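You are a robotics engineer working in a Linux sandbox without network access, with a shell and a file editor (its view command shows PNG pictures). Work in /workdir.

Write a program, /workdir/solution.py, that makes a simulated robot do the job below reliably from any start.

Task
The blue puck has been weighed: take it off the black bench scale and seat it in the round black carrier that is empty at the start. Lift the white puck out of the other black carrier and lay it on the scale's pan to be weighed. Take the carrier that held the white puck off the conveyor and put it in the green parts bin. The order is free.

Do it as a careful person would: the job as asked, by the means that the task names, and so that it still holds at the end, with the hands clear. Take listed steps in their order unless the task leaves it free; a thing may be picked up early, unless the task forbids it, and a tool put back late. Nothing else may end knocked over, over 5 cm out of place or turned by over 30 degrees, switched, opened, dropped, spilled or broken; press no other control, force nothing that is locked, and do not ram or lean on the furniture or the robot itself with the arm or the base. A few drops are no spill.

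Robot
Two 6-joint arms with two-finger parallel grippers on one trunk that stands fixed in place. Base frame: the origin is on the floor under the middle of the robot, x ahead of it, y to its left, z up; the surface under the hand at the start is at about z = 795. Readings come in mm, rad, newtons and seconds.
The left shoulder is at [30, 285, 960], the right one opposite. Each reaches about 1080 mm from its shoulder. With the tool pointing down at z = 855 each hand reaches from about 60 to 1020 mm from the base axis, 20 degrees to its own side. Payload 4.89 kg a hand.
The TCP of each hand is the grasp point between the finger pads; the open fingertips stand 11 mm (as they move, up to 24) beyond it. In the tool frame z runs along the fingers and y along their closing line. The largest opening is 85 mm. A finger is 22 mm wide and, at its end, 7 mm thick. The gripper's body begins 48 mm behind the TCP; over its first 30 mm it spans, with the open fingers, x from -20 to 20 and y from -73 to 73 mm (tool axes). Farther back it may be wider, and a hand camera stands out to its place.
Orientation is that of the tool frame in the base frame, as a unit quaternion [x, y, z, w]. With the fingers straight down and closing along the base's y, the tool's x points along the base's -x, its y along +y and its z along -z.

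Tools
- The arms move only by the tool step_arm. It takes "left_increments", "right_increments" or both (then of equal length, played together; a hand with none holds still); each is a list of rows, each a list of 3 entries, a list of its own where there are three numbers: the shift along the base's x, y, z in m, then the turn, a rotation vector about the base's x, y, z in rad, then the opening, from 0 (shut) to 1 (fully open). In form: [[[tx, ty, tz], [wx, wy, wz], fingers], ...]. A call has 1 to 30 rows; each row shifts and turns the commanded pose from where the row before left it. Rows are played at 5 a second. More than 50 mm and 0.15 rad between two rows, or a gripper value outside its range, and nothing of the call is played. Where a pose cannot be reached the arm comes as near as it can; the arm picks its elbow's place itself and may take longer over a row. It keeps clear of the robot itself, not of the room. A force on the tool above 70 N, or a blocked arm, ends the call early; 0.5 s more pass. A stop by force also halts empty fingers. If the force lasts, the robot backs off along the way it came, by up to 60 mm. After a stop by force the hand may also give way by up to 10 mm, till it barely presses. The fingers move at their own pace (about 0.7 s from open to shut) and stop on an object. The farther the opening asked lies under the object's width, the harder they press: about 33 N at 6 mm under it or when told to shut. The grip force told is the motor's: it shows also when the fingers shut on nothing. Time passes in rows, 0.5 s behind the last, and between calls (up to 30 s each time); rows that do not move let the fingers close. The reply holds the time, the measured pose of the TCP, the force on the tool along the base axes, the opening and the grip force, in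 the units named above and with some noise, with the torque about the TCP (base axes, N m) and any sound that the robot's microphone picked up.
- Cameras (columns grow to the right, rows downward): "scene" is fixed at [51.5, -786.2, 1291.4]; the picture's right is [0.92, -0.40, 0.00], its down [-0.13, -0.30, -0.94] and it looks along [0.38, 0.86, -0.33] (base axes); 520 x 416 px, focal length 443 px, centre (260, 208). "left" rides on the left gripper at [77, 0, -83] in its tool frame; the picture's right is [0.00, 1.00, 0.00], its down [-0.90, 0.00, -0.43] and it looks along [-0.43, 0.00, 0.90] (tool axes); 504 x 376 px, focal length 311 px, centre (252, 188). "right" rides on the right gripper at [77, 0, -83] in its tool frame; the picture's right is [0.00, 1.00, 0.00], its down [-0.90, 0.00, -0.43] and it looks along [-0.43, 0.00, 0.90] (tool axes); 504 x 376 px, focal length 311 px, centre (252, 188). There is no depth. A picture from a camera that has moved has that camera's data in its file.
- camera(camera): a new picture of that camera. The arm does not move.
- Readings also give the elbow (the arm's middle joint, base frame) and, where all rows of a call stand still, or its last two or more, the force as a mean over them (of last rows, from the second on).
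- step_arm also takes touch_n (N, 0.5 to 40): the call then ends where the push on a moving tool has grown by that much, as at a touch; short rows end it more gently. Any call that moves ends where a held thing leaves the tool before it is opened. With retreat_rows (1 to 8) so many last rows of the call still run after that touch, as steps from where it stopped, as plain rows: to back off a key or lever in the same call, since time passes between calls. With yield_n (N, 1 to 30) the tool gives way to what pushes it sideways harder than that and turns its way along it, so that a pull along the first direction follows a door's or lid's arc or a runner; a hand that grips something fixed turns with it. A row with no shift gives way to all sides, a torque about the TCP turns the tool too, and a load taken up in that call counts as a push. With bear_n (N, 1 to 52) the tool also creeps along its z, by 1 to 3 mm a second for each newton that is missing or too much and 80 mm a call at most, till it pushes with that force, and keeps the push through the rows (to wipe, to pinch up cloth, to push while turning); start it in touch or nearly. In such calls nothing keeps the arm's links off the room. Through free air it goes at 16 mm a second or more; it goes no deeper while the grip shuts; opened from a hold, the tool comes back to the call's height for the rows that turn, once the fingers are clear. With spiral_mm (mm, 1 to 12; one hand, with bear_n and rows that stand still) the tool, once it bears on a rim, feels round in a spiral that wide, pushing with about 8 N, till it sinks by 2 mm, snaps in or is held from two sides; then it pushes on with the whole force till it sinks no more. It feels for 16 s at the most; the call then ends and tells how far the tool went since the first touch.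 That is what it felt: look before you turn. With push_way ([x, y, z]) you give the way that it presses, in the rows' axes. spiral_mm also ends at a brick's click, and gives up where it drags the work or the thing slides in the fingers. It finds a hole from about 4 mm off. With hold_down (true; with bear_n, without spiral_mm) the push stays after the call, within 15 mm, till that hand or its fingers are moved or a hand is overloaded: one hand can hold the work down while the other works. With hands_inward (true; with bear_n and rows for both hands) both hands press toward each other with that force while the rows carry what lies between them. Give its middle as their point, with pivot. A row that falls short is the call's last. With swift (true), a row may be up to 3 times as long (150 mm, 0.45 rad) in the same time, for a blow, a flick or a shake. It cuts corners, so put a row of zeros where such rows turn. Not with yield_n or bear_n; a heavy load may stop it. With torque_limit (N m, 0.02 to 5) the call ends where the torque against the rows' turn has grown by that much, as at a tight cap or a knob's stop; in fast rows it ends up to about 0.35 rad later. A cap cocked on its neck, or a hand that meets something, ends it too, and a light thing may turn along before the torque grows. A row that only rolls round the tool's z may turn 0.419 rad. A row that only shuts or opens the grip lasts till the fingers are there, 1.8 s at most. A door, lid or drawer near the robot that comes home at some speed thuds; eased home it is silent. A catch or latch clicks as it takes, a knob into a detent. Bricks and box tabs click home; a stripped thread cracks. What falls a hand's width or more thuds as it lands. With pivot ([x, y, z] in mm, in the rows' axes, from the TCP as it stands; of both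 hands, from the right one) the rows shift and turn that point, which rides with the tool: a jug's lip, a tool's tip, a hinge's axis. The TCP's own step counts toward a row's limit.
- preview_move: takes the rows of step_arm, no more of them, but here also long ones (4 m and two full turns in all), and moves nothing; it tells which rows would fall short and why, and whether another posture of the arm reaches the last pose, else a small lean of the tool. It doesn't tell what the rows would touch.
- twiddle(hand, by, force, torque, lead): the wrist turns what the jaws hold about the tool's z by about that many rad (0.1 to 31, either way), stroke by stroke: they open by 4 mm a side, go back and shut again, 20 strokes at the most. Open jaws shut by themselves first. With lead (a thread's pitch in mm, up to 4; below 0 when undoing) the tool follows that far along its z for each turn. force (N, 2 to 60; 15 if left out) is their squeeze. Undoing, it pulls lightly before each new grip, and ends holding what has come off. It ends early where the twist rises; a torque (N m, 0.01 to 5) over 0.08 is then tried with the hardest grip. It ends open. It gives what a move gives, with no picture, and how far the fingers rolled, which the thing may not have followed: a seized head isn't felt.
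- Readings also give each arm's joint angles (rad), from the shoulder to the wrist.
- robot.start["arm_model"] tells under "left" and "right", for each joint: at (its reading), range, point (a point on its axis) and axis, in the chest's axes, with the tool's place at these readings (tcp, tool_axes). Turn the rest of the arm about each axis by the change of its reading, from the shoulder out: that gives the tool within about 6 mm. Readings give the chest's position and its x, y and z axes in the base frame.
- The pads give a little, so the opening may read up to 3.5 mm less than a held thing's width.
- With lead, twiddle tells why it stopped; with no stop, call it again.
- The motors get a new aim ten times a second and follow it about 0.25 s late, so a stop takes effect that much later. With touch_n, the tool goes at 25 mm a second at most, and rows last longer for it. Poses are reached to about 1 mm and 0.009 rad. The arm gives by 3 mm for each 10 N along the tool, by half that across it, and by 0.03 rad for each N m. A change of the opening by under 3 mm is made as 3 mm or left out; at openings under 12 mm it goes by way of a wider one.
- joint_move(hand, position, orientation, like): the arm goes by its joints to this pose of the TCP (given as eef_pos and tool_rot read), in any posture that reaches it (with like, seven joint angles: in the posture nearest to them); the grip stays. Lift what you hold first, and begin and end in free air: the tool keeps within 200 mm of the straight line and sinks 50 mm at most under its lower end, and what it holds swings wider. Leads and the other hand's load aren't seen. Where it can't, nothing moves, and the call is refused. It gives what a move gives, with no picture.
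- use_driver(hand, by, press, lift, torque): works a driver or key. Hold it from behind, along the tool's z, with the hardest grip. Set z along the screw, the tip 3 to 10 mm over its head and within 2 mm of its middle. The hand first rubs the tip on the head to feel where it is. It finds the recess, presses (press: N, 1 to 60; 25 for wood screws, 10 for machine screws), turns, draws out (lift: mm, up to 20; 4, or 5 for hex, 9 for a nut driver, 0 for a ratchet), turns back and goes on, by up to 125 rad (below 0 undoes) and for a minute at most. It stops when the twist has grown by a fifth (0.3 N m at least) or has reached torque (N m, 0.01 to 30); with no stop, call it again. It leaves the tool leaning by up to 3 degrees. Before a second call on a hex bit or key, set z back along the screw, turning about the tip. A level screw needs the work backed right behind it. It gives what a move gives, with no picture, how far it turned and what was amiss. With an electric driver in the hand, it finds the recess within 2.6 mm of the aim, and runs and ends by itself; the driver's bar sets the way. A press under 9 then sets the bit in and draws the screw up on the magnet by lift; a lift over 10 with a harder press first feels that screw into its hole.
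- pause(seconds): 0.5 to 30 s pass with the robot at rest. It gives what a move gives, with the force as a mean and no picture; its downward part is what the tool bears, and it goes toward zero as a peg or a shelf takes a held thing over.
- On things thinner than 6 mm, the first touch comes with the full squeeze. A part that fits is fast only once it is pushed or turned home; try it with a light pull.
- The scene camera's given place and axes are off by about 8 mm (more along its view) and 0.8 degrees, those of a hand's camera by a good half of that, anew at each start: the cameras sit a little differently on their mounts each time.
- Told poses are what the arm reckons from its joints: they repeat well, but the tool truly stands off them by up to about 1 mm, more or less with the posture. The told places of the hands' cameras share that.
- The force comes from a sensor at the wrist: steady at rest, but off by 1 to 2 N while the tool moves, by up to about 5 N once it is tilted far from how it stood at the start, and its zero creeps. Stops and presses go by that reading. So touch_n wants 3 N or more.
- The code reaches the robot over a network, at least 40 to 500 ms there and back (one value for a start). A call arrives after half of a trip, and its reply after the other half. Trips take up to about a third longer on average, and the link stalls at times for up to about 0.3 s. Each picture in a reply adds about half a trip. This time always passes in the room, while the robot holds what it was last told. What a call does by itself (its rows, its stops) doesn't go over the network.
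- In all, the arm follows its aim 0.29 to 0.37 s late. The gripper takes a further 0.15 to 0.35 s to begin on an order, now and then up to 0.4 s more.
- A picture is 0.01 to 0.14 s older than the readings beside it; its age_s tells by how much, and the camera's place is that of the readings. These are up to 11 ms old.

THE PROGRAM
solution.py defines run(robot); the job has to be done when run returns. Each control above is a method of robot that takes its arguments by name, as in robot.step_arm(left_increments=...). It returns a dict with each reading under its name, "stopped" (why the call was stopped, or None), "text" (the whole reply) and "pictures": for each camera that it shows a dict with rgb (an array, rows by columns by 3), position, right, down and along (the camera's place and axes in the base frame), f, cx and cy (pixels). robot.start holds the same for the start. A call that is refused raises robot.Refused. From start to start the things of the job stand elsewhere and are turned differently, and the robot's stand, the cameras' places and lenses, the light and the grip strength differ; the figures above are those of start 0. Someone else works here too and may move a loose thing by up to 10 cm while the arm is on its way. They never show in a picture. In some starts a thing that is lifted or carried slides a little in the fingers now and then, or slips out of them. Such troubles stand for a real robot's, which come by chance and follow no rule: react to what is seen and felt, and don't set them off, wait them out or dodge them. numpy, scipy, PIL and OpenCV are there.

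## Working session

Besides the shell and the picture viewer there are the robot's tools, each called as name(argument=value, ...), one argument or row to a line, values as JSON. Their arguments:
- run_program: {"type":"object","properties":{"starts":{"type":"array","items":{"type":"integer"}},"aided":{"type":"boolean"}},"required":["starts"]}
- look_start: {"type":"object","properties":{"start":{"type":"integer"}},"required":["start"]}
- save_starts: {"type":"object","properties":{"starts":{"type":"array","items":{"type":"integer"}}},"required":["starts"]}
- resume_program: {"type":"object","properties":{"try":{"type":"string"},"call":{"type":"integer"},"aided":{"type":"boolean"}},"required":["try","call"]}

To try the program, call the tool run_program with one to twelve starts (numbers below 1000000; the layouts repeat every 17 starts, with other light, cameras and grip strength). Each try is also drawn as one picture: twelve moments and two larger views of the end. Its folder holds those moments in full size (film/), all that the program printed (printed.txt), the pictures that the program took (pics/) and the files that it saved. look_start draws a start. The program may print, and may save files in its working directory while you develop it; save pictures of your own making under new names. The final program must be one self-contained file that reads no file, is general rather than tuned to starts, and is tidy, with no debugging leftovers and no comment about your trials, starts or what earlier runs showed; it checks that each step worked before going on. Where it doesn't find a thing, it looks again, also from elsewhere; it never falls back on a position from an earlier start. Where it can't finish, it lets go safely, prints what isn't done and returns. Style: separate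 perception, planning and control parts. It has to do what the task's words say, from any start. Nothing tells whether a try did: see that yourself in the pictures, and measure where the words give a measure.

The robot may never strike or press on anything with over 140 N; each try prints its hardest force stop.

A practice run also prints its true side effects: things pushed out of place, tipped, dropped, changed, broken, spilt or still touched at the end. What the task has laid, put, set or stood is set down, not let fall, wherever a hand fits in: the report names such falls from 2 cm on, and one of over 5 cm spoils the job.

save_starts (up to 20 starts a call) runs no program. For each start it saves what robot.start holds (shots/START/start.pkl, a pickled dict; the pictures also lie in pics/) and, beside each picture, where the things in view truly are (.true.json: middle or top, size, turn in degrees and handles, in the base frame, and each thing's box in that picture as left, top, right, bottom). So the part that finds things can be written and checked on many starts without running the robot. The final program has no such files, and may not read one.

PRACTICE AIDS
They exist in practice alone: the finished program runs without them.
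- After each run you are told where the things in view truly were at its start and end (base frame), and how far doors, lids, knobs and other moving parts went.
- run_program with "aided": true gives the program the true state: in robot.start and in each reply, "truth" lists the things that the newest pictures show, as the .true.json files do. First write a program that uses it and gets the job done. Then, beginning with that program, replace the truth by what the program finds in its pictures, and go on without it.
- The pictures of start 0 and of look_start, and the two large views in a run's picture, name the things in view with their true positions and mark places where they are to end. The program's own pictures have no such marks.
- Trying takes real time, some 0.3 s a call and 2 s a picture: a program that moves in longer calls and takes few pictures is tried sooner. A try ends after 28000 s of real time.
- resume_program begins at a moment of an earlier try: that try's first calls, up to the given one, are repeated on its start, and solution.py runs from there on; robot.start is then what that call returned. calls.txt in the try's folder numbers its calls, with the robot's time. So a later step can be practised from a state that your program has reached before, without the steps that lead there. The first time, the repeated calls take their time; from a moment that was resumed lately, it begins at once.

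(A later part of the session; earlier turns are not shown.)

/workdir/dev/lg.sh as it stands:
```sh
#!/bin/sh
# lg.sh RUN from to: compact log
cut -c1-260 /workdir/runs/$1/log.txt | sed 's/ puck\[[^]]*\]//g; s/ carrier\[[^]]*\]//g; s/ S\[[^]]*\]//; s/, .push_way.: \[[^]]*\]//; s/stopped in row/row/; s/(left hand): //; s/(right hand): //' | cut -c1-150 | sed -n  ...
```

View /workdir/runs/067_start118/film.png

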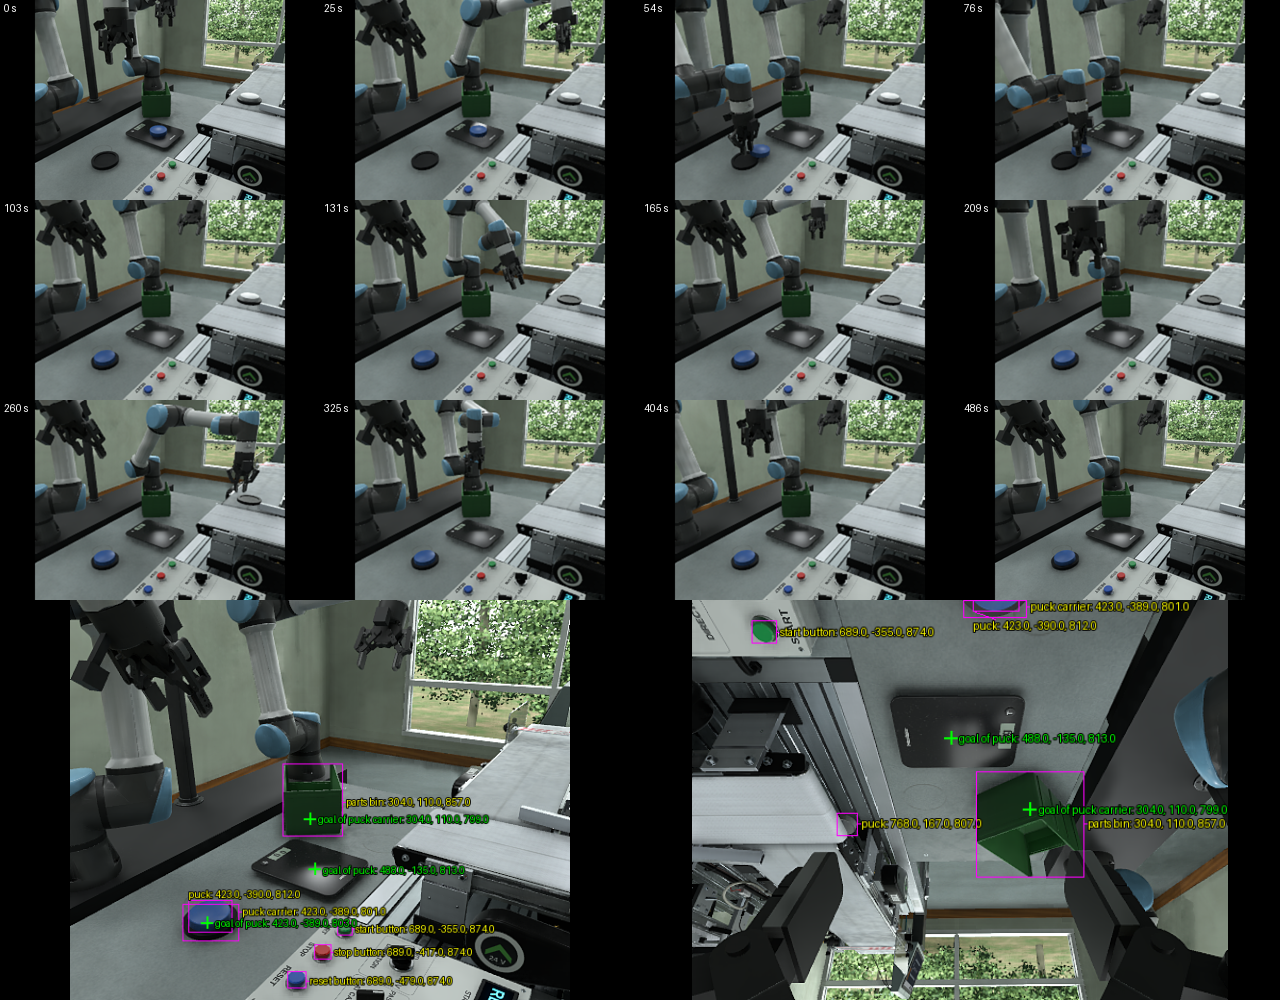

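run_program(
  starts=[134,135,136,137,138,139,140,141,142,143,144,145],
  aided=false,
)

```text
start 134: the program ran to its end; ended at 215 s after 183 calls; force stops 0; side effects: none; picture: runs/068_start134/film.png
truly, at the start (base frame, mm): puck middle [588.0, -135.0, 822.0], turned -90.0 degrees; carrier top [370.0, -190.0, 803.0], turned -78.0 degrees; puck middle [896.0, 114.0, 963.0], turned -90.0 degrees; bench scale pan top [588.0, -135.0, 813.0], turned -90.0 degrees; puck carrier middle [896.0, 114.0, 952.0], turned -90.0 degrees; parts bin middle [414.0, 150.0, 857.0], turned 106.0 degrees; bench scale tare button middle [484.0, -190.0, 814.0], slid to -0.0 (shut 0.0, open 2.0); bench scale middle [570.0, -135.0, 804.0], turned -90.0 degrees; start button middle [789.0, -355.0, 874.0], slid to -0.0 (shut 0.0, open 4.0); stop button middle [789.0, -417.0, 874.0], slid to -0.0 (shut 0.0, open 4.0); puck carrier middle [370.0, -190.0, 801.0], turned -78.0 degrees
truly, at the end (base frame, mm): puck middle [370.0, -191.0, 812.0], turned -91.0 degrees; carrier top [370.0, -190.0, 803.0], turned -78.0 degrees; puck middle [592.0, -136.0, 822.0], turned -90.0 degrees; bench scale pan top [588.0, -135.0, 813.0], turned -90.0 degrees; puck carrier middle [413.0, 156.0, 805.0], turned -43.0 degrees; good bin top [414.0, 150.0, 799.0], turned 106.0 degrees; start button middle [789.0, -355.0, 874.0], slid to -0.0 (shut 0.0, open 4.0); parts bin middle [414.0, 150.0, 857.0], turned 106.0 degrees
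truly, parts that move: bench scale tare button slides from 0 (shut) to 2 (open) mm: -0 at the start, -0 to 0.7 on the way, -0 at the end; start button slides from 0 (shut) to 4 (open) mm: -0 at the start, -0 to -0 on the way, -0 at the end; stop button slides from 0 (shut) to 4 (open) mm: -0 at the start, -0 to -0 on the way, -0 at the end; read button slides from 0 (shut) to 4 (open) mm: -0 at the start, -0 to -0 on the way, -0 at the end
Setback: the blue puck slipped out of the fingers.
All three steps are done.

start 135: the program ran to its end; ended at 203 s after 172 calls; force stops 0; side effects: none; picture: runs/068_start135/film.png
truly, at the start (base frame, mm): puck middle [488.0, -135.0, 822.0], turned -90.0 degrees; carrier top [423.0, -389.0, 803.0], turned 54.0 degrees; puck middle [796.0, 114.0, 963.0], turned -90.0 degrees; bench scale pan top [488.0, -135.0, 813.0], turned -90.0 degrees; puck carrier middle [796.0, 114.0, 952.0], turned -90.0 degrees; parts bin middle [304.0, 110.0, 857.0], turned -143.0 degrees; start button middle [689.0, -355.0, 874.0], slid to -0.0 (shut 0.0, open 4.0); bench scale middle [470.0, -135.0, 804.0], turned -90.0 degrees; stop button middle [689.0, -417.0, 874.0], slid to -0.0 (shut 0.0, open 4.0); bench scale tare button middle [384.0, -190.0, 814.0], slid to -0.0 (shut 0.0, open 2.0)
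truly, at the end (base frame, mm): puck middle [423.0, -390.0, 812.0], turned -95.0 degrees; carrier top [423.0, -389.0, 803.0], turned 54.0 degrees; puck middle [489.0, -138.0, 822.0], turned -92.0 degrees; bench scale pan top [488.0, -135.0, 813.0], turned -90.0 degrees; puck carrier middle [320.0, 102.0, 805.0], turned -112.0 degrees; good bin top [304.0, 110.0, 799.0], turned -143.0 degrees; stop button middle [689.0, -417.0, 874.0], slid to -0.0 (shut 0.0, open 4.0); reset button middle [689.0, -479.0, 874.0], slid to -0.0 (shut 0.0, open 4.0); start button middle [689.0, -355.0, 874.0], slid to -0.0 (shut 0.0, open 4.0); parts bin middle [304.0, 110.0, 857.0], turned -143.0 degrees; puck carrier middle [423.0, -389.0, 801.0], turned 54.0 degrees
truly, parts that move: start button slides from 0 (shut) to 4 (open) mm: -0 at the start, -0 to -0 on the way, -0 at the end; stop button slides from 0 (shut) to 4 (open) mm: -0 at the start, -0 to -0 on the way, -0 at the end; bench scale tare button slides from 0 (shut) to 2 (open) mm: -0 at the start, -0 to -0 on the way, -0 at the end; reset button slides from 0 (shut) to 4 (open) mm: -0 at the start, -0 to -0 on the way, -0 at the end; jog button slides from 0 (shut) to 4 (open) mm: -0 at the start, -0 to -0 on the way, -0 at the end; read button slides from 0 (shut) to 4 (open) mm: -0 at the start, -0 to -0 on the way, -0 at the end; direction switch turns from -30 (shut) to 30 (open) degrees: -30 at the start, -30 to -30 on the way, -30 at the end; camera hold switch turns from -30 (shut) to 30 (open) degrees: -30 at the start, -30 to -30 on the way, -30 at the end
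Setback: the white puck slipped out of the fingers.
All three steps are done.

start 136: the program ran to its end; ended at 180 s after 151 calls; force stops 0; side effects: none; picture: runs/068_start136/film.png
truly, at the start (base frame, mm): puck middle [488.0, -135.0, 822.0], turned -90.0 degrees; carrier top [266.0, -159.0, 803.0], turned 57.0 degrees; puck middle [796.0, 114.0, 963.0], turned -90.0 degrees; bench scale pan top [488.0, -135.0, 813.0], turned -90.0 degrees; puck carrier middle [796.0, 114.0, 952.0], turned -90.0 degrees; good bin top [332.0, 181.0, 799.0], turned -175.0 degrees; start button middle [689.0, -355.0, 874.0], slid to -0.0 (shut 0.0, open 4.0); bench scale middle [470.0, -135.0, 804.0], turned -90.0 degrees; parts bin middle [332.0, 181.0, 857.0], turned -175.0 degrees; bench scale tare button middle [384.0, -190.0, 814.0], slid to -0.0 (shut 0.0, open 2.0); stop button middle [689.0, -417.0, 874.0], slid to -0.0 (shut 0.0, open 4.0); direction switch middle [790.0, -370.0, 881.0], turned to -30.0 degrees (shut -30.0, open 30.0)
truly, at the end (base frame, mm): puck middle [267.0, -159.0, 812.0], turned -90.0 degrees; carrier top [266.0, -159.0, 803.0], turned 57.0 degrees; puck middle [491.0, -134.0, 822.0], turned -90.0 degrees; bench scale pan top [488.0, -135.0, 813.0], turned -90.0 degrees; puck carrier middle [342.0, 194.0, 805.0], turned -27.0 degrees; good bin top [332.0, 181.0, 799.0], turned -175.0 degrees; parts bin middle [332.0, 181.0, 857.0], turned -175.0 degrees; start button middle [689.0, -355.0, 874.0], slid to -0.0 (shut 0.0, open 4.0)
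truly, parts that move: start button slides from 0 (shut) to 4 (open) mm: -0 at the start, -0 to -0 on the way, -0 at the end; bench scale tare button slides from 0 (shut) to 2 (open) mm: -0 at the start, -0 to -0 on the way, -0 at the end; stop button slides from 0 (shut) to 4 (open) mm: -0 at the start, -0 to -0 on the way, -0 at the end; direction switch turns from -30 (shut) to 30 (open) degrees: -30 at the start, -30 to -30 on the way, -30 at the end; jog button slides from 0 (shut) to 4 (open) mm: -0 at the start, -0 to -0 on the way, -0 at the end; read button slides from 0 (shut) to 4 (open) mm: -0 at the start, -0 to -0 on the way, -0 at the end
All three steps are done.

start 137: the program ran to its end; ended at 348 s after 211 calls; force stops 0; side effects: none; picture: runs/068_start137/film.png
truly, at the start (base frame, mm): puck middle [538.0, -35.0, 822.0], turned -90.0 degrees; carrier top [451.0, -211.0, 803.0], turned -15.0 degrees; puck middle [846.0, 214.0, 963.0], turned -90.0 degrees; bench scale pan top [538.0, -35.0, 813.0], turned -90.0 degrees; puck carrier middle [846.0, 214.0, 952.0], turned -90.0 degrees; good bin top [486.0, 321.0, 799.0], turned -37.0 degrees; start button middle [739.0, -255.0, 874.0], slid to -0.0 (shut 0.0, open 4.0); puck carrier middle [451.0, -211.0, 801.0], turned -15.0 degrees; stop button middle [739.0, -317.0, 874.0], slid to -0.0 (shut 0.0, open 4.0); bench scale tare button middle [434.0, -90.0, 814.0], slid to -0.0 (shut 0.0, open 2.0); bench scale middle [520.0, -35.0, 804.0], turned -90.0 degrees; reset button middle [739.0, -379.0, 874.0], slid to -0.0 (shut 0.0, open 4.0); parts bin middle [486.0, 321.0, 857.0], turned -37.0 degrees; direction switch middle [840.0, -270.0, 881.0], turned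 to -30.0 degrees (shut -30.0, open 30.0)
truly, at the end (base frame, mm): puck middle [451.0, -211.0, 812.0], turned -90.0 degrees; carrier top [451.0, -211.0, 803.0], turned -15.0 degrees; puck middle [539.0, -35.0, 822.0], turned -90.0 degrees; bench scale pan top [538.0, -35.0, 813.0], turned -90.0 degrees; puck carrier middle [494.0, 333.0, 805.0], turned 107.0 degrees; good bin top [482.0, 324.0, 799.0], turned -36.0 degrees; parts bin middle [482.0, 324.0, 857.0], turned -36.0 degrees; stop button middle [739.0, -317.0, 874.0], slid to -0.0 (shut 0.0, open 4.0); reset button middle [739.0, -379.0, 874.0], slid to -0.0 (shut 0.0, open 4.0); start button middle [739.0, -255.0, 874.0], slid to -0.0 (shut 0.0, open 4.0); puck carrier middle [451.0, -211.0, 801.0], turned -15.0 degrees
truly, parts that move: start button slides from 0 (shut) to 4 (open) mm: -0 at the start, -0 to -0 on the way, -0 at the end; stop button slides from 0 (shut) to 4 (open) mm: -0 at the start, -0 to -0 on the way, -0 at the end; bench scale tare button slides from 0 (shut) to 2 (open) mm: -0 at the start, -0 to -0 on the way, -0 at the end; reset button slides from 0 (shut) to 4 (open) mm: -0 at the start, -0 to -0 on the way, -0 at the end; direction switch turns from -30 (shut) to 30 (open) degrees: -30 at the start, -30 to -30 on the way, -30 at the end; camera hold switch turns from -30 (shut) to 30 (open) degrees: -30 at the start, -30 to -30 on the way, -30 at the end
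Setback: the conveyor's carrier slipped out of the fingers.
Setback: the fingers met something on their way down to the conveyor's carrier.
Setback: the conveyor's carrier slipped out of the fingers.
All three steps are done.

start 138: the program ran to its end; ended at 228 s after 169 calls; force stops 0; side effects: none; picture: runs/068_start138/film.png
truly, at the start (base frame, mm): puck middle [538.0, -135.0, 822.0], turned -90.0 degrees; carrier top [617.0, -356.0, 803.0], turned 138.0 degrees; puck middle [846.0, 114.0, 963.0], turned -90.0 degrees; bench scale pan top [538.0, -135.0, 813.0], turned -90.0 degrees; puck carrier middle [846.0, 114.0, 952.0], turned -90.0 degrees; good bin top [435.0, 261.0, 799.0], turned 18.0 degrees; start button middle [739.0, -355.0, 874.0], slid to -0.0 (shut 0.0, open 4.0); stop button middle [739.0, -417.0, 874.0], slid to -0.0 (shut 0.0, open 4.0); puck carrier middle [617.0, -356.0, 801.0], turned 138.0 degrees; bench scale middle [520.0, -135.0, 804.0], turned -90.0 degrees; bench scale tare button middle [434.0, -190.0, 814.0], slid to -0.0 (shut 0.0, open 2.0); direction switch middle [840.0, -370.0, 881.0], turned to -30.0 degrees (shut -30.0, open 30.0); reset button middle [739.0, -479.0, 874.0], slid to -0.0 (shut 0.0, open 4.0); parts bin middle [435.0, 261.0, 857.0], turned 18.0 degrees; camera hold switch middle [840.0, -465.0, 881.0], turned to -30.0 degrees (shut -30.0, open 30.0); jog button middle [739.0, -541.0, 874.0], slid to -0.0 (shut 0.0, open 4.0)
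truly, at the end (base frame, mm): puck middle [616.0, -356.0, 812.0], turned -90.0 degrees; carrier top [617.0, -356.0, 803.0], turned 138.0 degrees; puck middle [534.0, -135.0, 822.0], turned -90.0 degrees; bench scale pan top [538.0, -135.0, 813.0], turned -90.0 degrees; puck carrier middle [427.0, 279.0, 805.0], turned -9.0 degrees; good bin top [435.0, 261.0, 799.0], turned 18.0 degrees; parts bin middle [435.0, 261.0, 857.0], turned 18.0 degrees; reset button middle [739.0, -479.0, 874.0], slid to -0.0 (shut 0.0, open 4.0); stop button middle [739.0, -417.0, 874.0], slid to -0.0 (shut 0.0, open 4.0); start button middle [739.0, -355.0, 874.0], slid to -0.0 (shut 0.0, open 4.0); puck carrier middle [617.0, -356.0, 801.0], turned 138.0 degrees
truly, parts that move: start button slides from 0 (shut) to 4 (open) mm: -0 at the start, -0 to -0 on the way, -0 at the end; stop button slides from 0 (shut) to 4 (open) mm: -0 at the start, -0 to -0 on the way, -0 at the end; bench scale tare button slides from 0 (shut) to 2 (open) mm: -0 at the start, -0 to -0 on the way, -0 at the end; direction switch turns from -30 (shut) to 30 (open) degrees: -30 at the start, -30 to -30 on the way, -30 at the end; reset button slides from 0 (shut) to 4 (open) mm: -0 at the start, -0 to -0 on the way, -0 at the end; camera hold switch turns from -30 (shut) to 30 (open) degrees: -30 at the start, -30 to -30 on the way, -30 at the end; jog button slides from 0 (shut) to 4 (open) mm: -0 at the start, -0 to -0 on the way, -0 at the end; read button slides from 0 (shut) to 4 (open) mm: -0 at the start, -0 to -0 on the way, -0 at the end
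Setback: the white puck slipped out of the fingers.
Setback: the conveyor's carrier slipped out of the fingers.
All three steps are done.

start 139: the program ran to its end; ended at 809 s after 448 calls; force stops 0; side effects: none; picture: runs/068_start139/film.png
truly, at the start (base frame, mm): puck middle [538.0, -85.0, 822.0], turned -90.0 degrees; carrier top [483.0, -320.0, 803.0], turned -7.0 degrees; puck middle [846.0, 164.0, 963.0], turned -90.0 degrees; bench scale pan top [538.0, -85.0, 813.0], turned -90.0 degrees; puck carrier middle [846.0, 164.0, 952.0], turned -90.0 degrees; good bin top [488.0, 154.0, 799.0], turned -163.0 degrees; parts bin middle [488.0, 154.0, 857.0], turned -163.0 degrees; puck carrier middle [483.0, -320.0, 801.0], turned -7.0 degrees; bench scale tare button middle [434.0, -140.0, 814.0], slid to -0.0 (shut 0.0, open 2.0); start button middle [739.0, -305.0, 874.0], slid to -0.0 (shut 0.0, open 4.0); stop button middle [739.0, -367.0, 874.0], slid to -0.0 (shut 0.0, open 4.0); bench scale middle [520.0, -85.0, 804.0], turned -90.0 degrees; reset button middle [739.0, -429.0, 874.0], slid to -0.0 (shut 0.0, open 4.0)
truly, at the end (base frame, mm): puck middle [483.0, -320.0, 812.0], turned -86.0 degrees; carrier top [483.0, -320.0, 803.0], turned -7.0 degrees; puck middle [538.0, -85.0, 822.0], turned -90.0 degrees; bench scale pan top [538.0, -85.0, 813.0], turned -90.0 degrees; puck carrier middle [441.0, 363.0, 801.0], turned -91.0 degrees; good bin top [488.0, 154.0, 799.0], turned -163.0 degrees; parts bin middle [488.0, 154.0, 857.0], turned -163.0 degrees; stop button middle [739.0, -367.0, 874.0], slid to -0.0 (shut 0.0, open 4.0); reset button middle [739.0, -429.0, 874.0], slid to -0.0 (shut 0.0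, open 4.0); start button middle [739.0, -305.0, 874.0], slid to -0.0 (shut 0.0, open 4.0); puck carrier middle [483.0, -320.0, 801.0], turned -7.0 degrees
truly, parts that move: bench scale tare button slides from 0 (shut) to 2 (open) mm: -0 at the start, -0 to -0 on the way, -0 at the end; start button slides from 0 (shut) to 4 (open) mm: -0 at the start, -0 to -0 on the way, -0 at the end; stop button slides from 0 (shut) to 4 (open) mm: -0 at the start, -0 to -0 on the way, -0 at the end; reset button slides from 0 (shut) to 4 (open) mm: -0 at the start, -0 to -0 on the way, -0 at the end; direction switch turns from -30 (shut) to 30 (open) degrees: -30 at the start, -30 to -30 on the way, -30 at the end; camera hold switch turns from -30 (shut) to 30 (open) degrees: -30 at the start, -30 to -30 on the way, -30 at the end; zero button slides from 0 (shut) to 4 (open) mm: -0 at the start, -0 to -0 on the way, -0 at the end
Setback: the blue puck slipped out of the fingers.
Setback: the conveyor's carrier slipped out of the fingers.
Setback: the fingers met something on their way down to the conveyor's carrier.
Setback: no hand can get at the conveyor's carrier.
Setback: the fingers met something on their way down to the conveyor's carrier.
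Setback: no hand can get at the conveyor's carrier.
Setback: the fingers met something on their way down to the conveyor's carrier.
Setback: no hand can get at the conveyor's carrier.
Not done: putting the conveyor's carrier in the bin.

start 140: the program ran to its end; ended at 378 s after 294 calls; force stops 0; side effects: none; picture: runs/068_start140/film.png
truly, at the start (base frame, mm): puck middle [538.0, -35.0, 822.0], turned -90.0 degrees; carrier top [428.0, -229.0, 803.0], turned 11.0 degrees; puck middle [846.0, 214.0, 963.0], turned -90.0 degrees; bench scale pan top [538.0, -35.0, 813.0], turned -90.0 degrees; puck carrier middle [846.0, 214.0, 952.0], turned -90.0 degrees; good bin top [465.0, 367.0, 799.0], turned 145.0 degrees; bench scale tare button middle [434.0, -90.0, 814.0], slid to -0.0 (shut 0.0, open 2.0); bench scale middle [520.0, -35.0, 804.0], turned -90.0 degrees; puck carrier middle [428.0, -229.0, 801.0], turned 11.0 degrees; parts bin middle [465.0, 367.0, 857.0], turned 145.0 degrees; start button middle [739.0, -255.0, 874.0], slid to -0.0 (shut 0.0, open 4.0)
truly, at the end (base frame, mm): puck middle [427.0, -230.0, 812.0], turned -90.0 degrees; carrier top [428.0, -229.0, 803.0], turned 11.0 degrees; puck middle [537.0, -35.0, 822.0], turned -90.0 degrees; bench scale pan top [538.0, -35.0, 813.0], turned -90.0 degrees; puck carrier middle [456.0, 341.0, 805.0], turned -126.0 degrees; good bin top [465.0, 367.0, 799.0], turned 145.0 degrees; parts bin middle [465.0, 367.0, 857.0], turned 145.0 degrees; stop button middle [739.0, -317.0, 874.0], slid to -0.0 (shut 0.0, open 4.0); reset button middle [739.0, -379.0, 874.0], slid to -0.0 (shut 0.0, open 4.0); start button middle [739.0, -255.0, 874.0], slid to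 -0.0 (shut 0.0, open 4.0); jog button middle [739.0, -441.0, 874.0], slid to -0.0 (shut 0.0, open 4.0); read button middle [739.0, -503.0, 874.0], slid to -0.0 (shut 0.0, open 4.0); puck carrier middle [428.0, -229.0, 801.0], turned 11.0 degrees
truly, parts that move: bench scale tare button slides from 0 (shut) to 2 (open) mm: -0 at the start, -0 to -0 on the way, -0 at the end; start button slides from 0 (shut) to 4 (open) mm: -0 at the start, -0 to -0 on the way, -0 at the end; stop button slides from 0 (shut) to 4 (open) mm: -0 at the start, -0 to -0 on the way, -0 at the end; reset button slides from 0 (shut) to 4 (open) mm: -0 at the start, -0 to -0 on the way, -0 at the end; jog button slides from 0 (shut) to 4 (open) mm: -0 at the start, -0 to -0 on the way, -0 at the end; read button slides from 0 (shut) to 4 (open) mm: -0 at the start, -0 to -0 on the way, -0 at the end; direction switch turns from -30 (shut) to 30 (open) degrees: -30 at the start, -30 to -30 on the way, -30 at the end; camera hold switch turns from -30 (shut) to 30 (open) degrees: -30 at the start, -30 to -30 on the way, -30 at the end
Setback: the conveyor's carrier slipped out of the fingers.
Setback: the conveyor's carrier slipped out of the fingers.
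Setback: the conveyor's carrier slipped out of the fingers.
Setback: the fingers met something on their way down to the conveyor's carrier.
Setback: the conveyor's carrier slipped out of the fingers.
All three steps are done.

start 141: the program ran to its end; ended at 225 s after 173 calls; force stops 0; side effects: none; picture: runs/068_start141/film.png
truly, at the start (base frame, mm): puck middle [588.0, -85.0, 822.0], turned -90.0 degrees; carrier top [688.0, -290.0, 803.0], turned 123.0 degrees; puck middle [896.0, 164.0, 963.0], turned -90.0 degrees; bench scale pan top [588.0, -85.0, 813.0], turned -90.0 degrees; puck carrier middle [896.0, 164.0, 952.0], turned -90.0 degrees; good bin top [485.0, 375.0, 799.0], turned -174.0 degrees; parts bin middle [485.0, 375.0, 857.0], turned -174.0 degrees; bench scale tare button middle [484.0, -140.0, 814.0], slid to -0.0 (shut 0.0, open 2.0)
truly, at the end (base frame, mm): puck middle [688.0, -290.0, 812.0], turned -90.0 degrees; carrier top [688.0, -290.0, 803.0], turned 123.0 degrees; puck middle [596.0, -87.0, 822.0], turned -94.0 degrees; bench scale pan top [588.0, -85.0, 813.0], turned -90.0 degrees; puck carrier middle [497.0, 347.0, 805.0], turned -143.0 degrees; good bin top [485.0, 375.0, 799.0], turned -174.0 degrees; stop button middle [789.0, -367.0, 874.0], slid to -0.0 (shut 0.0, open 4.0); start button middle [789.0, -305.0, 874.0], slid to -0.0 (shut 0.0, open 4.0); parts bin middle [485.0, 375.0, 857.0], turned -174.0 degrees; puck carrier middle [688.0, -290.0, 801.0], turned 123.0 degrees
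truly, parts that move: bench scale tare button slides from 0 (shut) to 2 (open) mm: -0 at the start, -0 to -0 on the way, -0 at the end; stop button slides from 0 (shut) to 4 (open) mm: -0 at the start, -0 to -0 on the way, -0 at the end; reset button slides from 0 (shut) to 4 (open) mm: -0 at the start, -0 to -0 on the way, -0 at the end; start button slides from 0 (shut) to 4 (open) mm: -0 at the start, -0 to -0 on the way, -0 at the end; direction switch turns from -30 (shut) to 30 (open) degrees: -30 at the start, -30 to -30 on the way, -30 at the end; camera hold switch turns from -30 (shut) to 30 (open) degrees: -30 at the start, -30 to -30 on the way, -30 at the end
Setback: the white puck slipped out of the fingers.
All three steps are done.

start 142: the program ran to its end; ended at 190 s after 157 calls; force stops 0; side effects: none; picture: runs/068_start142/film.png
truly, at the start (base frame, mm): puck middle [588.0, -85.0, 822.0], turned -90.0 degrees; carrier top [606.0, -272.0, 803.0], turned -81.0 degrees; puck middle [896.0, 164.0, 963.0], turned -90.0 degrees; bench scale pan top [588.0, -85.0, 813.0], turned -90.0 degrees; puck carrier middle [896.0, 164.0, 952.0], turned -90.0 degrees; good bin top [487.0, 167.0, 799.0], turned 57.0 degrees; parts bin middle [487.0, 167.0, 857.0], turned 57.0 degrees; bench scale tare button middle [484.0, -140.0, 814.0], slid to -0.0 (shut 0.0, open 2.0)
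truly, at the end (base frame, mm): puck middle [606.0, -273.0, 812.0], turned -90.0 degrees; carrier top [606.0, -272.0, 803.0], turned -81.0 degrees; puck middle [586.0, -85.0, 822.0], turned -90.0 degrees; bench scale pan top [588.0, -85.0, 813.0], turned -90.0 degrees; puck carrier middle [491.0, 174.0, 805.0], turned -91.0 degrees; good bin top [487.0, 167.0, 799.0], turned 57.0 degrees; parts bin middle [487.0, 167.0, 857.0], turned 57.0 degrees; start button middle [789.0, -305.0, 874.0], slid to -0.0 (shut 0.0, open 4.0); puck carrier middle [606.0, -272.0, 801.0], turned -81.0 degrees
truly, parts that move: bench scale tare button slides from 0 (shut) to 2 (open) mm: -0 at the start, -0 to -0 on the way, -0 at the end; stop button slides from 0 (shut) to 4 (open) mm: -0 at the start, -0 to -0 on the way, -0 at the end; reset button slides from 0 (shut) to 4 (open) mm: -0 at the start, -0 to -0 on the way, -0 at the end; start button slides from 0 (shut) to 4 (open) mm: -0 at the start, -0 to -0 on the way, -0 at the end; direction switch turns from -30 (shut) to 30 (open) degrees: -30 at the start, -30 to -30 on the way, -30 at the end; camera hold switch turns from -30 (shut) to 30 (open) degrees: -30 at the start, -30 to -30 on the way, -30 at the end; speed dial turns from -60 (shut) to 60 (open) degrees: 0 at the start, 0 to 0 on the way, 0 at the end
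All three steps are done.

start 143: the program ran to its end; ended at 251 s after 152 calls; force stops 0; side effects: none; picture: runs/068_start143/film.png
truly, at the start (base frame, mm): puck middle [538.0, -35.0, 822.0], turned -90.0 degrees; carrier top [484.0, -203.0, 803.0], turned 0.0 degrees; puck middle [846.0, 214.0, 963.0], turned -90.0 degrees; bench scale pan top [538.0, -35.0, 813.0], turned -90.0 degrees; puck carrier middle [846.0, 214.0, 952.0], turned -90.0 degrees; good bin top [395.0, 380.0, 799.0], turned -2.0 degrees; bench scale tare button middle [434.0, -90.0, 814.0], slid to -0.0 (shut 0.0, open 2.0); parts bin middle [395.0, 380.0, 857.0], turned -2.0 degrees; bench scale middle [520.0, -35.0, 804.0], turned -90.0 degrees; puck carrier middle [484.0, -203.0, 801.0], turned 0.0 degrees; start button middle [739.0, -255.0, 874.0], slid to -0.0 (shut 0.0, open 4.0)
truly, at the end (base frame, mm): puck middle [483.0, -203.0, 812.0], turned -90.0 degrees; carrier top [484.0, -203.0, 803.0], turned 0.0 degrees; puck middle [538.0, -35.0, 822.0], turned -90.0 degrees; bench scale pan top [538.0, -35.0, 813.0], turned -90.0 degrees; puck carrier middle [403.0, 393.0, 805.0], turned -33.0 degrees; good bin top [395.0, 380.0, 799.0], turned -2.0 degrees; start button middle [739.0, -255.0, 874.0], slid to -0.0 (shut 0.0, open 4.0); parts bin middle [395.0, 380.0, 857.0], turned -2.0 degrees; puck carrier middle [484.0, -203.0, 801.0], turned 0.0 degrees
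truly, parts that move: bench scale tare button slides from 0 (shut) to 2 (open) mm: -0 at the start, -0 to -0 on the way, -0 at the end; start button slides from 0 (shut) to 4 (open) mm: -0 at the start, -0 to -0 on the way, -0 at the end; stop button slides from 0 (shut) to 4 (open) mm: -0 at the start, -0 to -0 on the way, -0 at the end; reset button slides from 0 (shut) to 4 (open) mm: -0 at the start, -0 to -0 on the way, -0 at the end; jog button slides from 0 (shut) to 4 (open) mm: -0 at the start, -0 to -0 on the way, -0 at the end; direction switch turns from -30 (shut) to 30 (open) degrees: -30 at the start, -30 to -30 on the way, -30 at the end; camera hold switch turns from -30 (shut) to 30 (open) degrees: -30 at the start, -30 to -30 on the way, -30 at the end; speed dial turns from -60 (shut) to 60 (open) degrees: 0 at the start, 0 to 0 on the way, 0 at the end
All three steps are done.

start 144: the program ran to its end; ended at 170 s after 152 calls; force stops 0; side effects: none; picture: runs/068_start144/film.png
truly, at the start (base frame, mm): puck middle [538.0, -85.0, 822.0], turned -90.0 degrees; carrier top [576.0, -272.0, 803.0], turned -52.0 degrees; puck middle [846.0, 164.0, 963.0], turned -90.0 degrees; bench scale pan top [538.0, -85.0, 813.0], turned -90.0 degrees; puck carrier middle [846.0, 164.0, 952.0], turned -90.0 degrees; good bin top [470.0, 171.0, 799.0], turned 16.0 degrees; bench scale tare button middle [434.0, -140.0, 814.0], slid to -0.0 (shut 0.0, open 2.0); start button middle [739.0, -305.0, 874.0], slid to -0.0 (shut 0.0, open 4.0); bench scale middle [520.0, -85.0, 804.0], turned -90.0 degrees; puck carrier middle [576.0, -272.0, 801.0], turned -52.0 degrees; parts bin middle [470.0, 171.0, 857.0], turned 16.0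 degrees; stop button middle [739.0, -367.0, 874.0], slid to -0.0 (shut 0.0, open 4.0)
truly, at the end (base frame, mm): puck middle [575.0, -272.0, 812.0], turned -90.0 degrees; carrier top [576.0, -272.0, 803.0], turned -52.0 degrees; puck middle [538.0, -87.0, 822.0], turned -90.0 degrees; bench scale pan top [538.0, -85.0, 813.0], turned -90.0 degrees; puck carrier middle [479.0, 173.0, 805.0], turned -133.0 degrees; good bin top [470.0, 171.0, 799.0], turned 16.0 degrees; parts bin middle [470.0, 171.0, 857.0], turned 16.0 degrees; stop button middle [739.0, -367.0, 874.0], slid to -0.0 (shut 0.0, open 4.0); start button middle [739.0, -305.0, 874.0], slid to -0.0 (shut 0.0, open 4.0); puck carrier middle [576.0, -272.0, 801.0], turned -52.0 degrees
truly, parts that move: bench scale tare button slides from 0 (shut) to 2 (open) mm: -0 at the start, -0 to -0 on the way, -0 at the end; start button slides from 0 (shut) to 4 (open) mm: -0 at the start, -0 to -0 on the way, -0 at the end; stop button slides from 0 (shut) to 4 (open) mm: -0 at the start, -0 to -0 on the way, -0 at the end; reset button slides from 0 (shut) to 4 (open) mm: -0 at the start, -0 to -0 on the way, -0 at the end; direction switch turns from -30 (shut) to 30 (open) degrees: -30 at the start, -30 to -30 on the way, -30 at the end; camera hold switch turns from -30 (shut) to 30 (open) degrees: -30 at the start, -30 to -30 on the way, -30 at the end; zero button slides from 0 (shut) to 4 (open) mm: -0 at the start, -0 to -0 on the way, -0 at the end
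All three steps are done.

start 145: the program ran to its end; ended at 196 s after 152 calls; force stops 0; side effects: none; picture: runs/068_start145/film.png
truly, at the start (base frame, mm): puck middle [538.0, -135.0, 822.0], turned -90.0 degrees; carrier top [523.0, -397.0, 803.0], turned 95.0 degrees; puck middle [846.0, 114.0, 963.0], turned -90.0 degrees; bench scale pan top [538.0, -135.0, 813.0], turned -90.0 degrees; puck carrier middle [846.0, 114.0, 952.0], turned -90.0 degrees; good bin top [384.0, 289.0, 799.0], turned -122.0 degrees; bench scale tare button middle [434.0, -190.0, 814.0], slid to -0.0 (shut 0.0, open 2.0); bench scale middle [520.0, -135.0, 804.0], turned -90.0 degrees; start button middle [739.0, -355.0, 874.0], slid to -0.0 (shut 0.0, open 4.0); puck carrier middle [523.0, -397.0, 801.0], turned 95.0 degrees; parts bin middle [384.0, 289.0, 857.0], turned -122.0 degrees
truly, at the end (base frame, mm): puck middle [522.0, -397.0, 812.0], turned -90.0 degrees; carrier top [523.0, -397.0, 803.0], turned 95.0 degrees; puck middle [539.0, -136.0, 822.0], turned -90.0 degrees; bench scale pan top [538.0, -135.0, 813.0], turned -90.0 degrees; puck carrier middle [398.0, 285.0, 805.0], turned 26.0 degrees; good bin top [384.0, 289.0, 799.0], turned -122.0 degrees; start button middle [739.0, -355.0, 874.0], slid to -0.0 (shut 0.0, open 4.0); puck carrier middle [523.0, -397.0, 801.0], turned 95.0 degrees; parts bin middle [384.0, 289.0, 857.0], turned -122.0 degrees
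truly, parts that move: bench scale tare button slides from 0 (shut) to 2 (open) mm: -0 at the start, -0 to -0 on the way, -0 at the end; start button slides from 0 (shut) to 4 (open) mm: -0 at the start, -0 to -0 on the way, -0 at the end; stop button slides from 0 (shut) to 4 (open) mm: -0 at the start, -0 to -0 on the way, -0 at the end; read button slides from 0 (shut) to 4 (open) mm: -0 at the start, -0 to -0 on the way, -0 at the end; direction switch turns from -30 (shut) to 30 (open) degrees: -30 at the start, -30 to -30 on the way, -30 at the end; camera hold switch turns from -30 (shut) to 30 (open) degrees: -30 at the start, -30 to -30 on the way, -30 at the end; zero button slides from 0 (shut) to 4 (open) mm: -0 at the start, -0 to -0 on the way, -0 at the end; reset button slides from 0 (shut) to 4 (open) mm: -0 at the start, -0 to -0 on the way, -0 at the end
All three steps are done.
```

```bash
cd /workdir; n=$(grep -n "carrier slipped" runs/068_start139/log.txt | head -1 | cut -d: -f1); dev/lg.sh 068_start139 $((n-4)) $((n+2)); echo ...; grep -n "PRINT\|bear_n\|spot conv\|preview" runs/068_start139/log.txt | sed 's/, .push_way.: \[[^]]*\]//' | cut -c1-150 | sed -n 8,50p
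```

```text
133 t202.3 left 1  [807.8, 141.9, 976.7] yaw -60 tip 0 F [0.4, -0.3, 0.5] o 25.5 
134 t204.0 left 1  [808.1, 141.9, 977.5] yaw -60 tip 0 F [0.2, -0.2, 1.1] o 11.2 
135 t205.6 left 2  [807.8, 142.0, 997.3] yaw -60 tip 0 F [0.6, -0.3, -1.8] o 11.2 
137 t210.7 left 19  [667.0, 141.1, 1002.9] yaw -42 tip 4 F [0.6, 0.0, -0.3] o 0.0 row 8 the held thing left the tool; the commanded pose i
PRINT Setback: the conveyor's carrier slipped out of the fingers.
138 t212.4 left 1  [666.9, 141.1, 1002.9] yaw -42 tip 4 F [0.5, -0.3, -0.3] o 19.9 
139 pause {'seconds': 1.0} 
...
112:PRINT Setback: the conveyor's carrier slipped out of the fingers.
118:   spot conveyor's carrier [692.3, 169.2, 799.4] tilt 0 sup 0.90 0.0s
125:   spot conveyor's carrier [692.2, 169.3, 800.2] tilt 0 sup 0.90 0.1s
128:PRINT Setback: the fingers met something on their way down to the conveyor's carrier.
133:   spot conveyor's carrier [692.2, 168.9, 799.4] tilt 0 sup 0.92 0.0s
141:171 t278.7 left 8 {'bear_n': 42.0} [684.0, 182.5, 833.3] yaw -30 tip 23 F [-8.4, 1.3, 41.4] o 0.0 
143:173 t284.1 left 8 {'bear_n': 4.0} [657.7, 227.2, 833.9] yaw -30 tip 22 F [1.5, -0.1, 4.3] o 0.0 
148:   spot conveyor's carrier [668.8, 212.4, 799.6] tilt 0 sup 0.96 0.0s
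154:187 t320.9 left 8 {'bear_n': 42.0} [654.6, 217.0, 831.1] yaw -15 tip 0 F [-10.4, 2.3, 41.3] o 0.0 
156:189 t324.9 left 8 {'bear_n': 4.0} [651.6, 218.4, 831.4] yaw -15 tip 0 F [0.6, -1.6, 3.9] o 0.0 
161:   spot conveyor's carrier [666.2, 213.5, 799.6] tilt 0 sup 0.96 0.0s
167:203 t362.5 left 8 {'bear_n': 42.0} [658.3, 226.3, 831.2] yaw -15 tip 0 F [-11.6, 2.5, 43.3] o 0.0 
169:205 t368.4 left 8 {'bear_n': 4.0} [619.7, 284.3, 831.6] yaw -15 tip 0 F [2.3, -1.0, 4.4] o 0.0 
174:   spot conveyor's carrier [636.8, 269.0, 798.6] tilt 0 sup 1.00 0.0s
179:217 t397.7 left 8 {'bear_n': 42.0} [626.2, 282.4, 833.3] yaw 0 tip 15 F [-12.0, 1.4, 42.7] o 0.0 
181:219 t403.5 left 8 {'bear_n': 4.0} [596.0, 345.0, 833.4] yaw 0 tip 15 F [-0.2, 0.3, 6.0] o 0.0 
186:   spot conveyor's carrier [607.2, 331.7, 799.8] tilt 0 sup 1.00 0.0s
187:226 preview left left hand would fall short: row 15, 16 (row 15: the arm would meet the robot's body; short by 42.0 mm and 0.0 rad; another postur
193:234 t442.2 left 8 {'bear_n': 42.0} [599.9, 345.2, 831.4] yaw 0 tip 0 F [-10.3, -0.2, 41.6] o 0.0 
195:236 t447.2 left 8 {'bear_n': 4.0} [583.7, 377.0, 831.6] yaw 0 tip 0 F [2.0, -0.9, 4.2] o 0.0 
200:   spot conveyor's carrier [591.2, 363.2, 799.7] tilt 0 sup 1.00 0.0s
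201:243 preview left left hand would fall short: row 13, 14, 15 (row 13: the arm would meet the robot's body; short by 4.0 mm and 0.0 rad; another pos
202:244 preview left left hand would fall short: row 13, 14 (row 13: the arm would meet the robot's body; short by 38.0 mm and 0.0 rad; another postur
203:245 preview left left hand would fall short: row 13, 14, 15 (row 13: the arm would meet the robot's body; short by 14.0 mm and 0.0 rad; no clear p
204:246 preview left left hand would fall short: row 12, 13, 14 (row 12: the arm would meet the robot's body; short by 9.0 mm and 0.0 rad; no clear po
205:247 preview left left hand would fall short: row 13, 14, 15 (row 13: the arm would meet the robot's body; short by 18.0 mm and 0.0 rad; no clear p
207:250 preview right right hand would fall short: row 5, 6, 7, 8, 9, 10, 11, 12, 13, 14, 15, 16, 17, 18 (row 5: the arm would meet the other arm; sho
212:256 t494.9 left 8 {'bear_n': 42.0} [575.4, 363.3, 831.5] yaw 0 tip 0 F [-8.8, -0.2, 40.1] o 0.0 
214:258 t500.7 left 8 {'bear_n': 4.0} [506.2, 363.1, 831.4] yaw 0 tip 0 F [-0.3, -0.2, 5.5] o 0.0 
219:   spot conveyor's carrier [521.0, 363.7, 799.8] tilt 0 sup 1.00 0.0s
220:265 preview left left hand would fall short: row 12, 13, 14, 15 (row 12: the arm would meet the robot's body; short by 9.0 mm and 0.0 rad; another
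221:266 preview left left hand would fall short: row 11, 12, 13, 14, 15 (row 11: the arm would meet the robot's body; short by 5.0 mm and 0.087 rad; n
222:267 preview left left hand would fall short: row 12, 13, 14, 15 (row 12: the arm would meet the robot's body; short by 45.0 mm and 0.017 rad; no c
223:268 preview left left hand would fall short: row 11, 12, 13, 14, 15 (row 11: the arm would meet the robot's body; short by 10.0 mm and 0.157 rad; 
224:269 preview left left hand would fall short: row 11, 12, 13, 14, 15 (row 11: the arm would meet the robot's body; short by 11.0 mm and 0.175 rad; 
225:270 preview left left hand would fall short: row 11, 12, 13, 14, 15 (row 11: the arm would meet the robot's body; short by 11.0 mm and 0.192 rad; 
227:273 preview right right hand would fall short: row 5, 6, 7, 8, 9, 10, 11, 12, 13, 14, 15, 16, 17, 18 (row 5: the arm would meet the other arm; sho
228:PRINT Setback: no hand can get at the conveyor's carrier.
244:   spot conveyor's carrier [521.5, 363.4, 800.1] tilt 0 sup 1.00 0.0s
251:   spot conveyor's carrier [521.9, 363.7, 800.7] tilt 0 sup 0.93 0.0s
254:PRINT Setback: the fingers met something on their way down to the conveyor's carrier.
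259:   spot conveyor's carrier [521.7, 363.1, 800.3] tilt 0 sup 1.00 0.0s
263:317 preview left left hand would fall short: row 12, 13, 14, 15 (row 12: the arm would meet the robot's body; short by 6.0 mm and 0.0 rad; another
```

```bash
cd /workdir; n=$(grep -n "blue puck slipped" runs/068_start134/log.txt | head -1 | cut -d: -f1); dev/lg.sh 068_start134 $((n-5)) $((n+18))
```

```text
40 t39.6 right 1  [587.7, -135.0, 867.7] yaw 0 tip 0 F [0.4, -0.4, 0.2] o 85.3 
41 t42.8 right 12 {'touch_n': 4.0} [589.4, -134.9, 834.4] yaw 0 tip 0 F [0.4, -0.3, 0.2] o 85.3 
42 t45.0 right 1  [589.4, -134.8, 834.6] yaw 0 tip 0 F [0.2, -0.5, 0.3] o 75.9 
43 t46.2 right 2  [589.3, -134.7, 853.8] yaw 0 tip 0 F [-0.1, -0.5, -1.7] o 75.9 
45 t50.2 right 11  [410.0, -191.3, 854.5] yaw 0 tip 0 F [0.4, -0.1, -0.2] o 14.0 row 8 the held thing left the tool; the commanded pose 
PRINT Setback: the blue puck slipped out of the fingers.
46 t52.2 right 1  [410.2, -191.2, 854.5] yaw 0 tip 0 F [-0.3, -0.2, 0.3] o 84.8 
47 pause {'seconds': 1.0} 
49 t55.3 right 3  [382.0, -185.2, 972.6] yaw 0 tip 0 F [-0.5, -0.7, 0.1] o 84.8 
50 t56.3 right 1  [382.1, -185.3, 972.6] yaw 0 tip 0 F [0.0, -0.1, -0.5] o 84.8 
52 PIC 8 right [382.1, -185.3, 972.6]  | 
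   spot carrier on the table [371.9, -190.3, 801.5] tilt 0 sup 1.00 0.0s
54 t59.1 right 3  [440.3, -185.8, 901.9] yaw 0 tip 0 F [-0.4, 0.1, 0.0] o 84.8 
56 PIC 9 right [440.2, -185.9, 901.6]  | 
   spot blue puck [482.8, -196.3, 824.2] tilt 0 sup 1.00 0.1s
58 t61.7 right 2  [513.7, -191.0, 921.2] yaw 0 tip 0 F [-0.2, -0.2, -0.2] o 84.8 
60 PIC 10 right [513.6, -191.1, 921.4]  | 
   spot blue puck [482.4, -196.1, 823.8] tilt 0 sup 1.00 0.0s
62 t64.6 right 2  [482.9, -195.9, 869.1] yaw 0 tip 0 F [0.0, 0.0, -0.1] o 84.8 
64 PIC 11 right [483.0, -195.9, 869.3]  | 
   spot blue puck [482.3, -195.9, 824.2] tilt 0 sup 1.00 0.0s
65 t66.9 right 1  [482.5, -196.2, 869.2] yaw 0 tip 0 F [0.1, -0.3, 0.3] o 84.8 
66 t70.1 right 12 {'touch_n': 4.0} [482.3, -196.2, 836.3] yaw 0 tip 0 F [-0.2, -0.4, 0.3] o 84.8 
67 t72.2 right 1  [482.3, -196.2, 836.4] yaw 0 tip 0 F [0.2, -0.4, 0.3] o 75.9 
```

```bash
cd /workdir/dev; grep -n "PIC" ../runs/068_start139/log.txt | cut -c1-70 | sed -n '28,50p'; cat vp.py
```

```text
132:161 PIC 27 left [693.8, 163.0, 1013.2]  | 
135:165 PIC 28 left [453.3, 145.8, 1197.3]  | 
147:179 PIC 29 left [666.6, 208.0, 1015.5]  | 
160:195 PIC 30 left [665.8, 207.5, 1014.8]  | 
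173:211 PIC 31 left [628.0, 264.7, 1014.9]  | 
185:225 PIC 32 left [606.9, 325.4, 1015.4]  | 
199:242 PIC 33 left [591.0, 357.0, 1014.4]  | 
218:264 PIC 34 left [522.1, 357.1, 1014.7]  | 
230:277 PIC 35 right [491.8, -317.3, 964.8]  | 
233:281 PIC 36 right [511.8, -317.5, 900.7]  | 
237:287 PIC 37 left [538.8, -92.0, 1038.2]  | 
240:291 PIC 38 left [496.5, -92.7, 1107.4]  | 
243:295 PIC 39 left [522.0, 356.9, 1012.8]  | 
246:299 PIC 40 left [454.9, 146.8, 1196.3]  | 
250:304 PIC 41 left [483.2, 385.2, 860.4]  | 
258:312 PIC 42 left [523.0, 356.3, 1014.1]  | 
261:316 PIC 43 left [455.0, 146.8, 1197.4]  | 
281:339 PIC 44 left [467.0, 357.9, 1015.0]  | 
306:367 PIC 45 left [440.9, 357.6, 1014.6]  | 
328:390 PIC 46 right [491.4, -317.1, 965.1]  | 
331:394 PIC 47 right [512.5, -316.7, 900.8]  | 
335:400 PIC 48 left [539.5, -91.7, 1038.3]  | 
338:404 PIC 49 left [496.8, -93.0, 1106.8]  | 
from lib import *
def V(run,n,keep=False):
    r=pickle.load(open(f'/workdir/runs/{run}/v{n:03d}.pkl','rb')); v=S.View(r['picture'],S.Pose(*r['tool']),S.Pose(*r['mount']),r['opening'])
    if keep: v.hidden=np.unpackbits(r['hidden']).reshape(v.hidden.shape)
    return v,r
if __name__=='__main__':
    ims=[]
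    for a in sys.argv[1:]:
        run,ns=a.split(':')
        for n in ns.split(','):
            v,r=V(run,int(n)); im=v.picture['rgb'][:,:,::-1].copy(); cv2.putText(im,f'{run} {n}',(5,18),0,0.5,(0,255,255),2); ims.append(im)
    sheet(ims,min(3,len(ims)) if len(ims)!=4 else 2)
```

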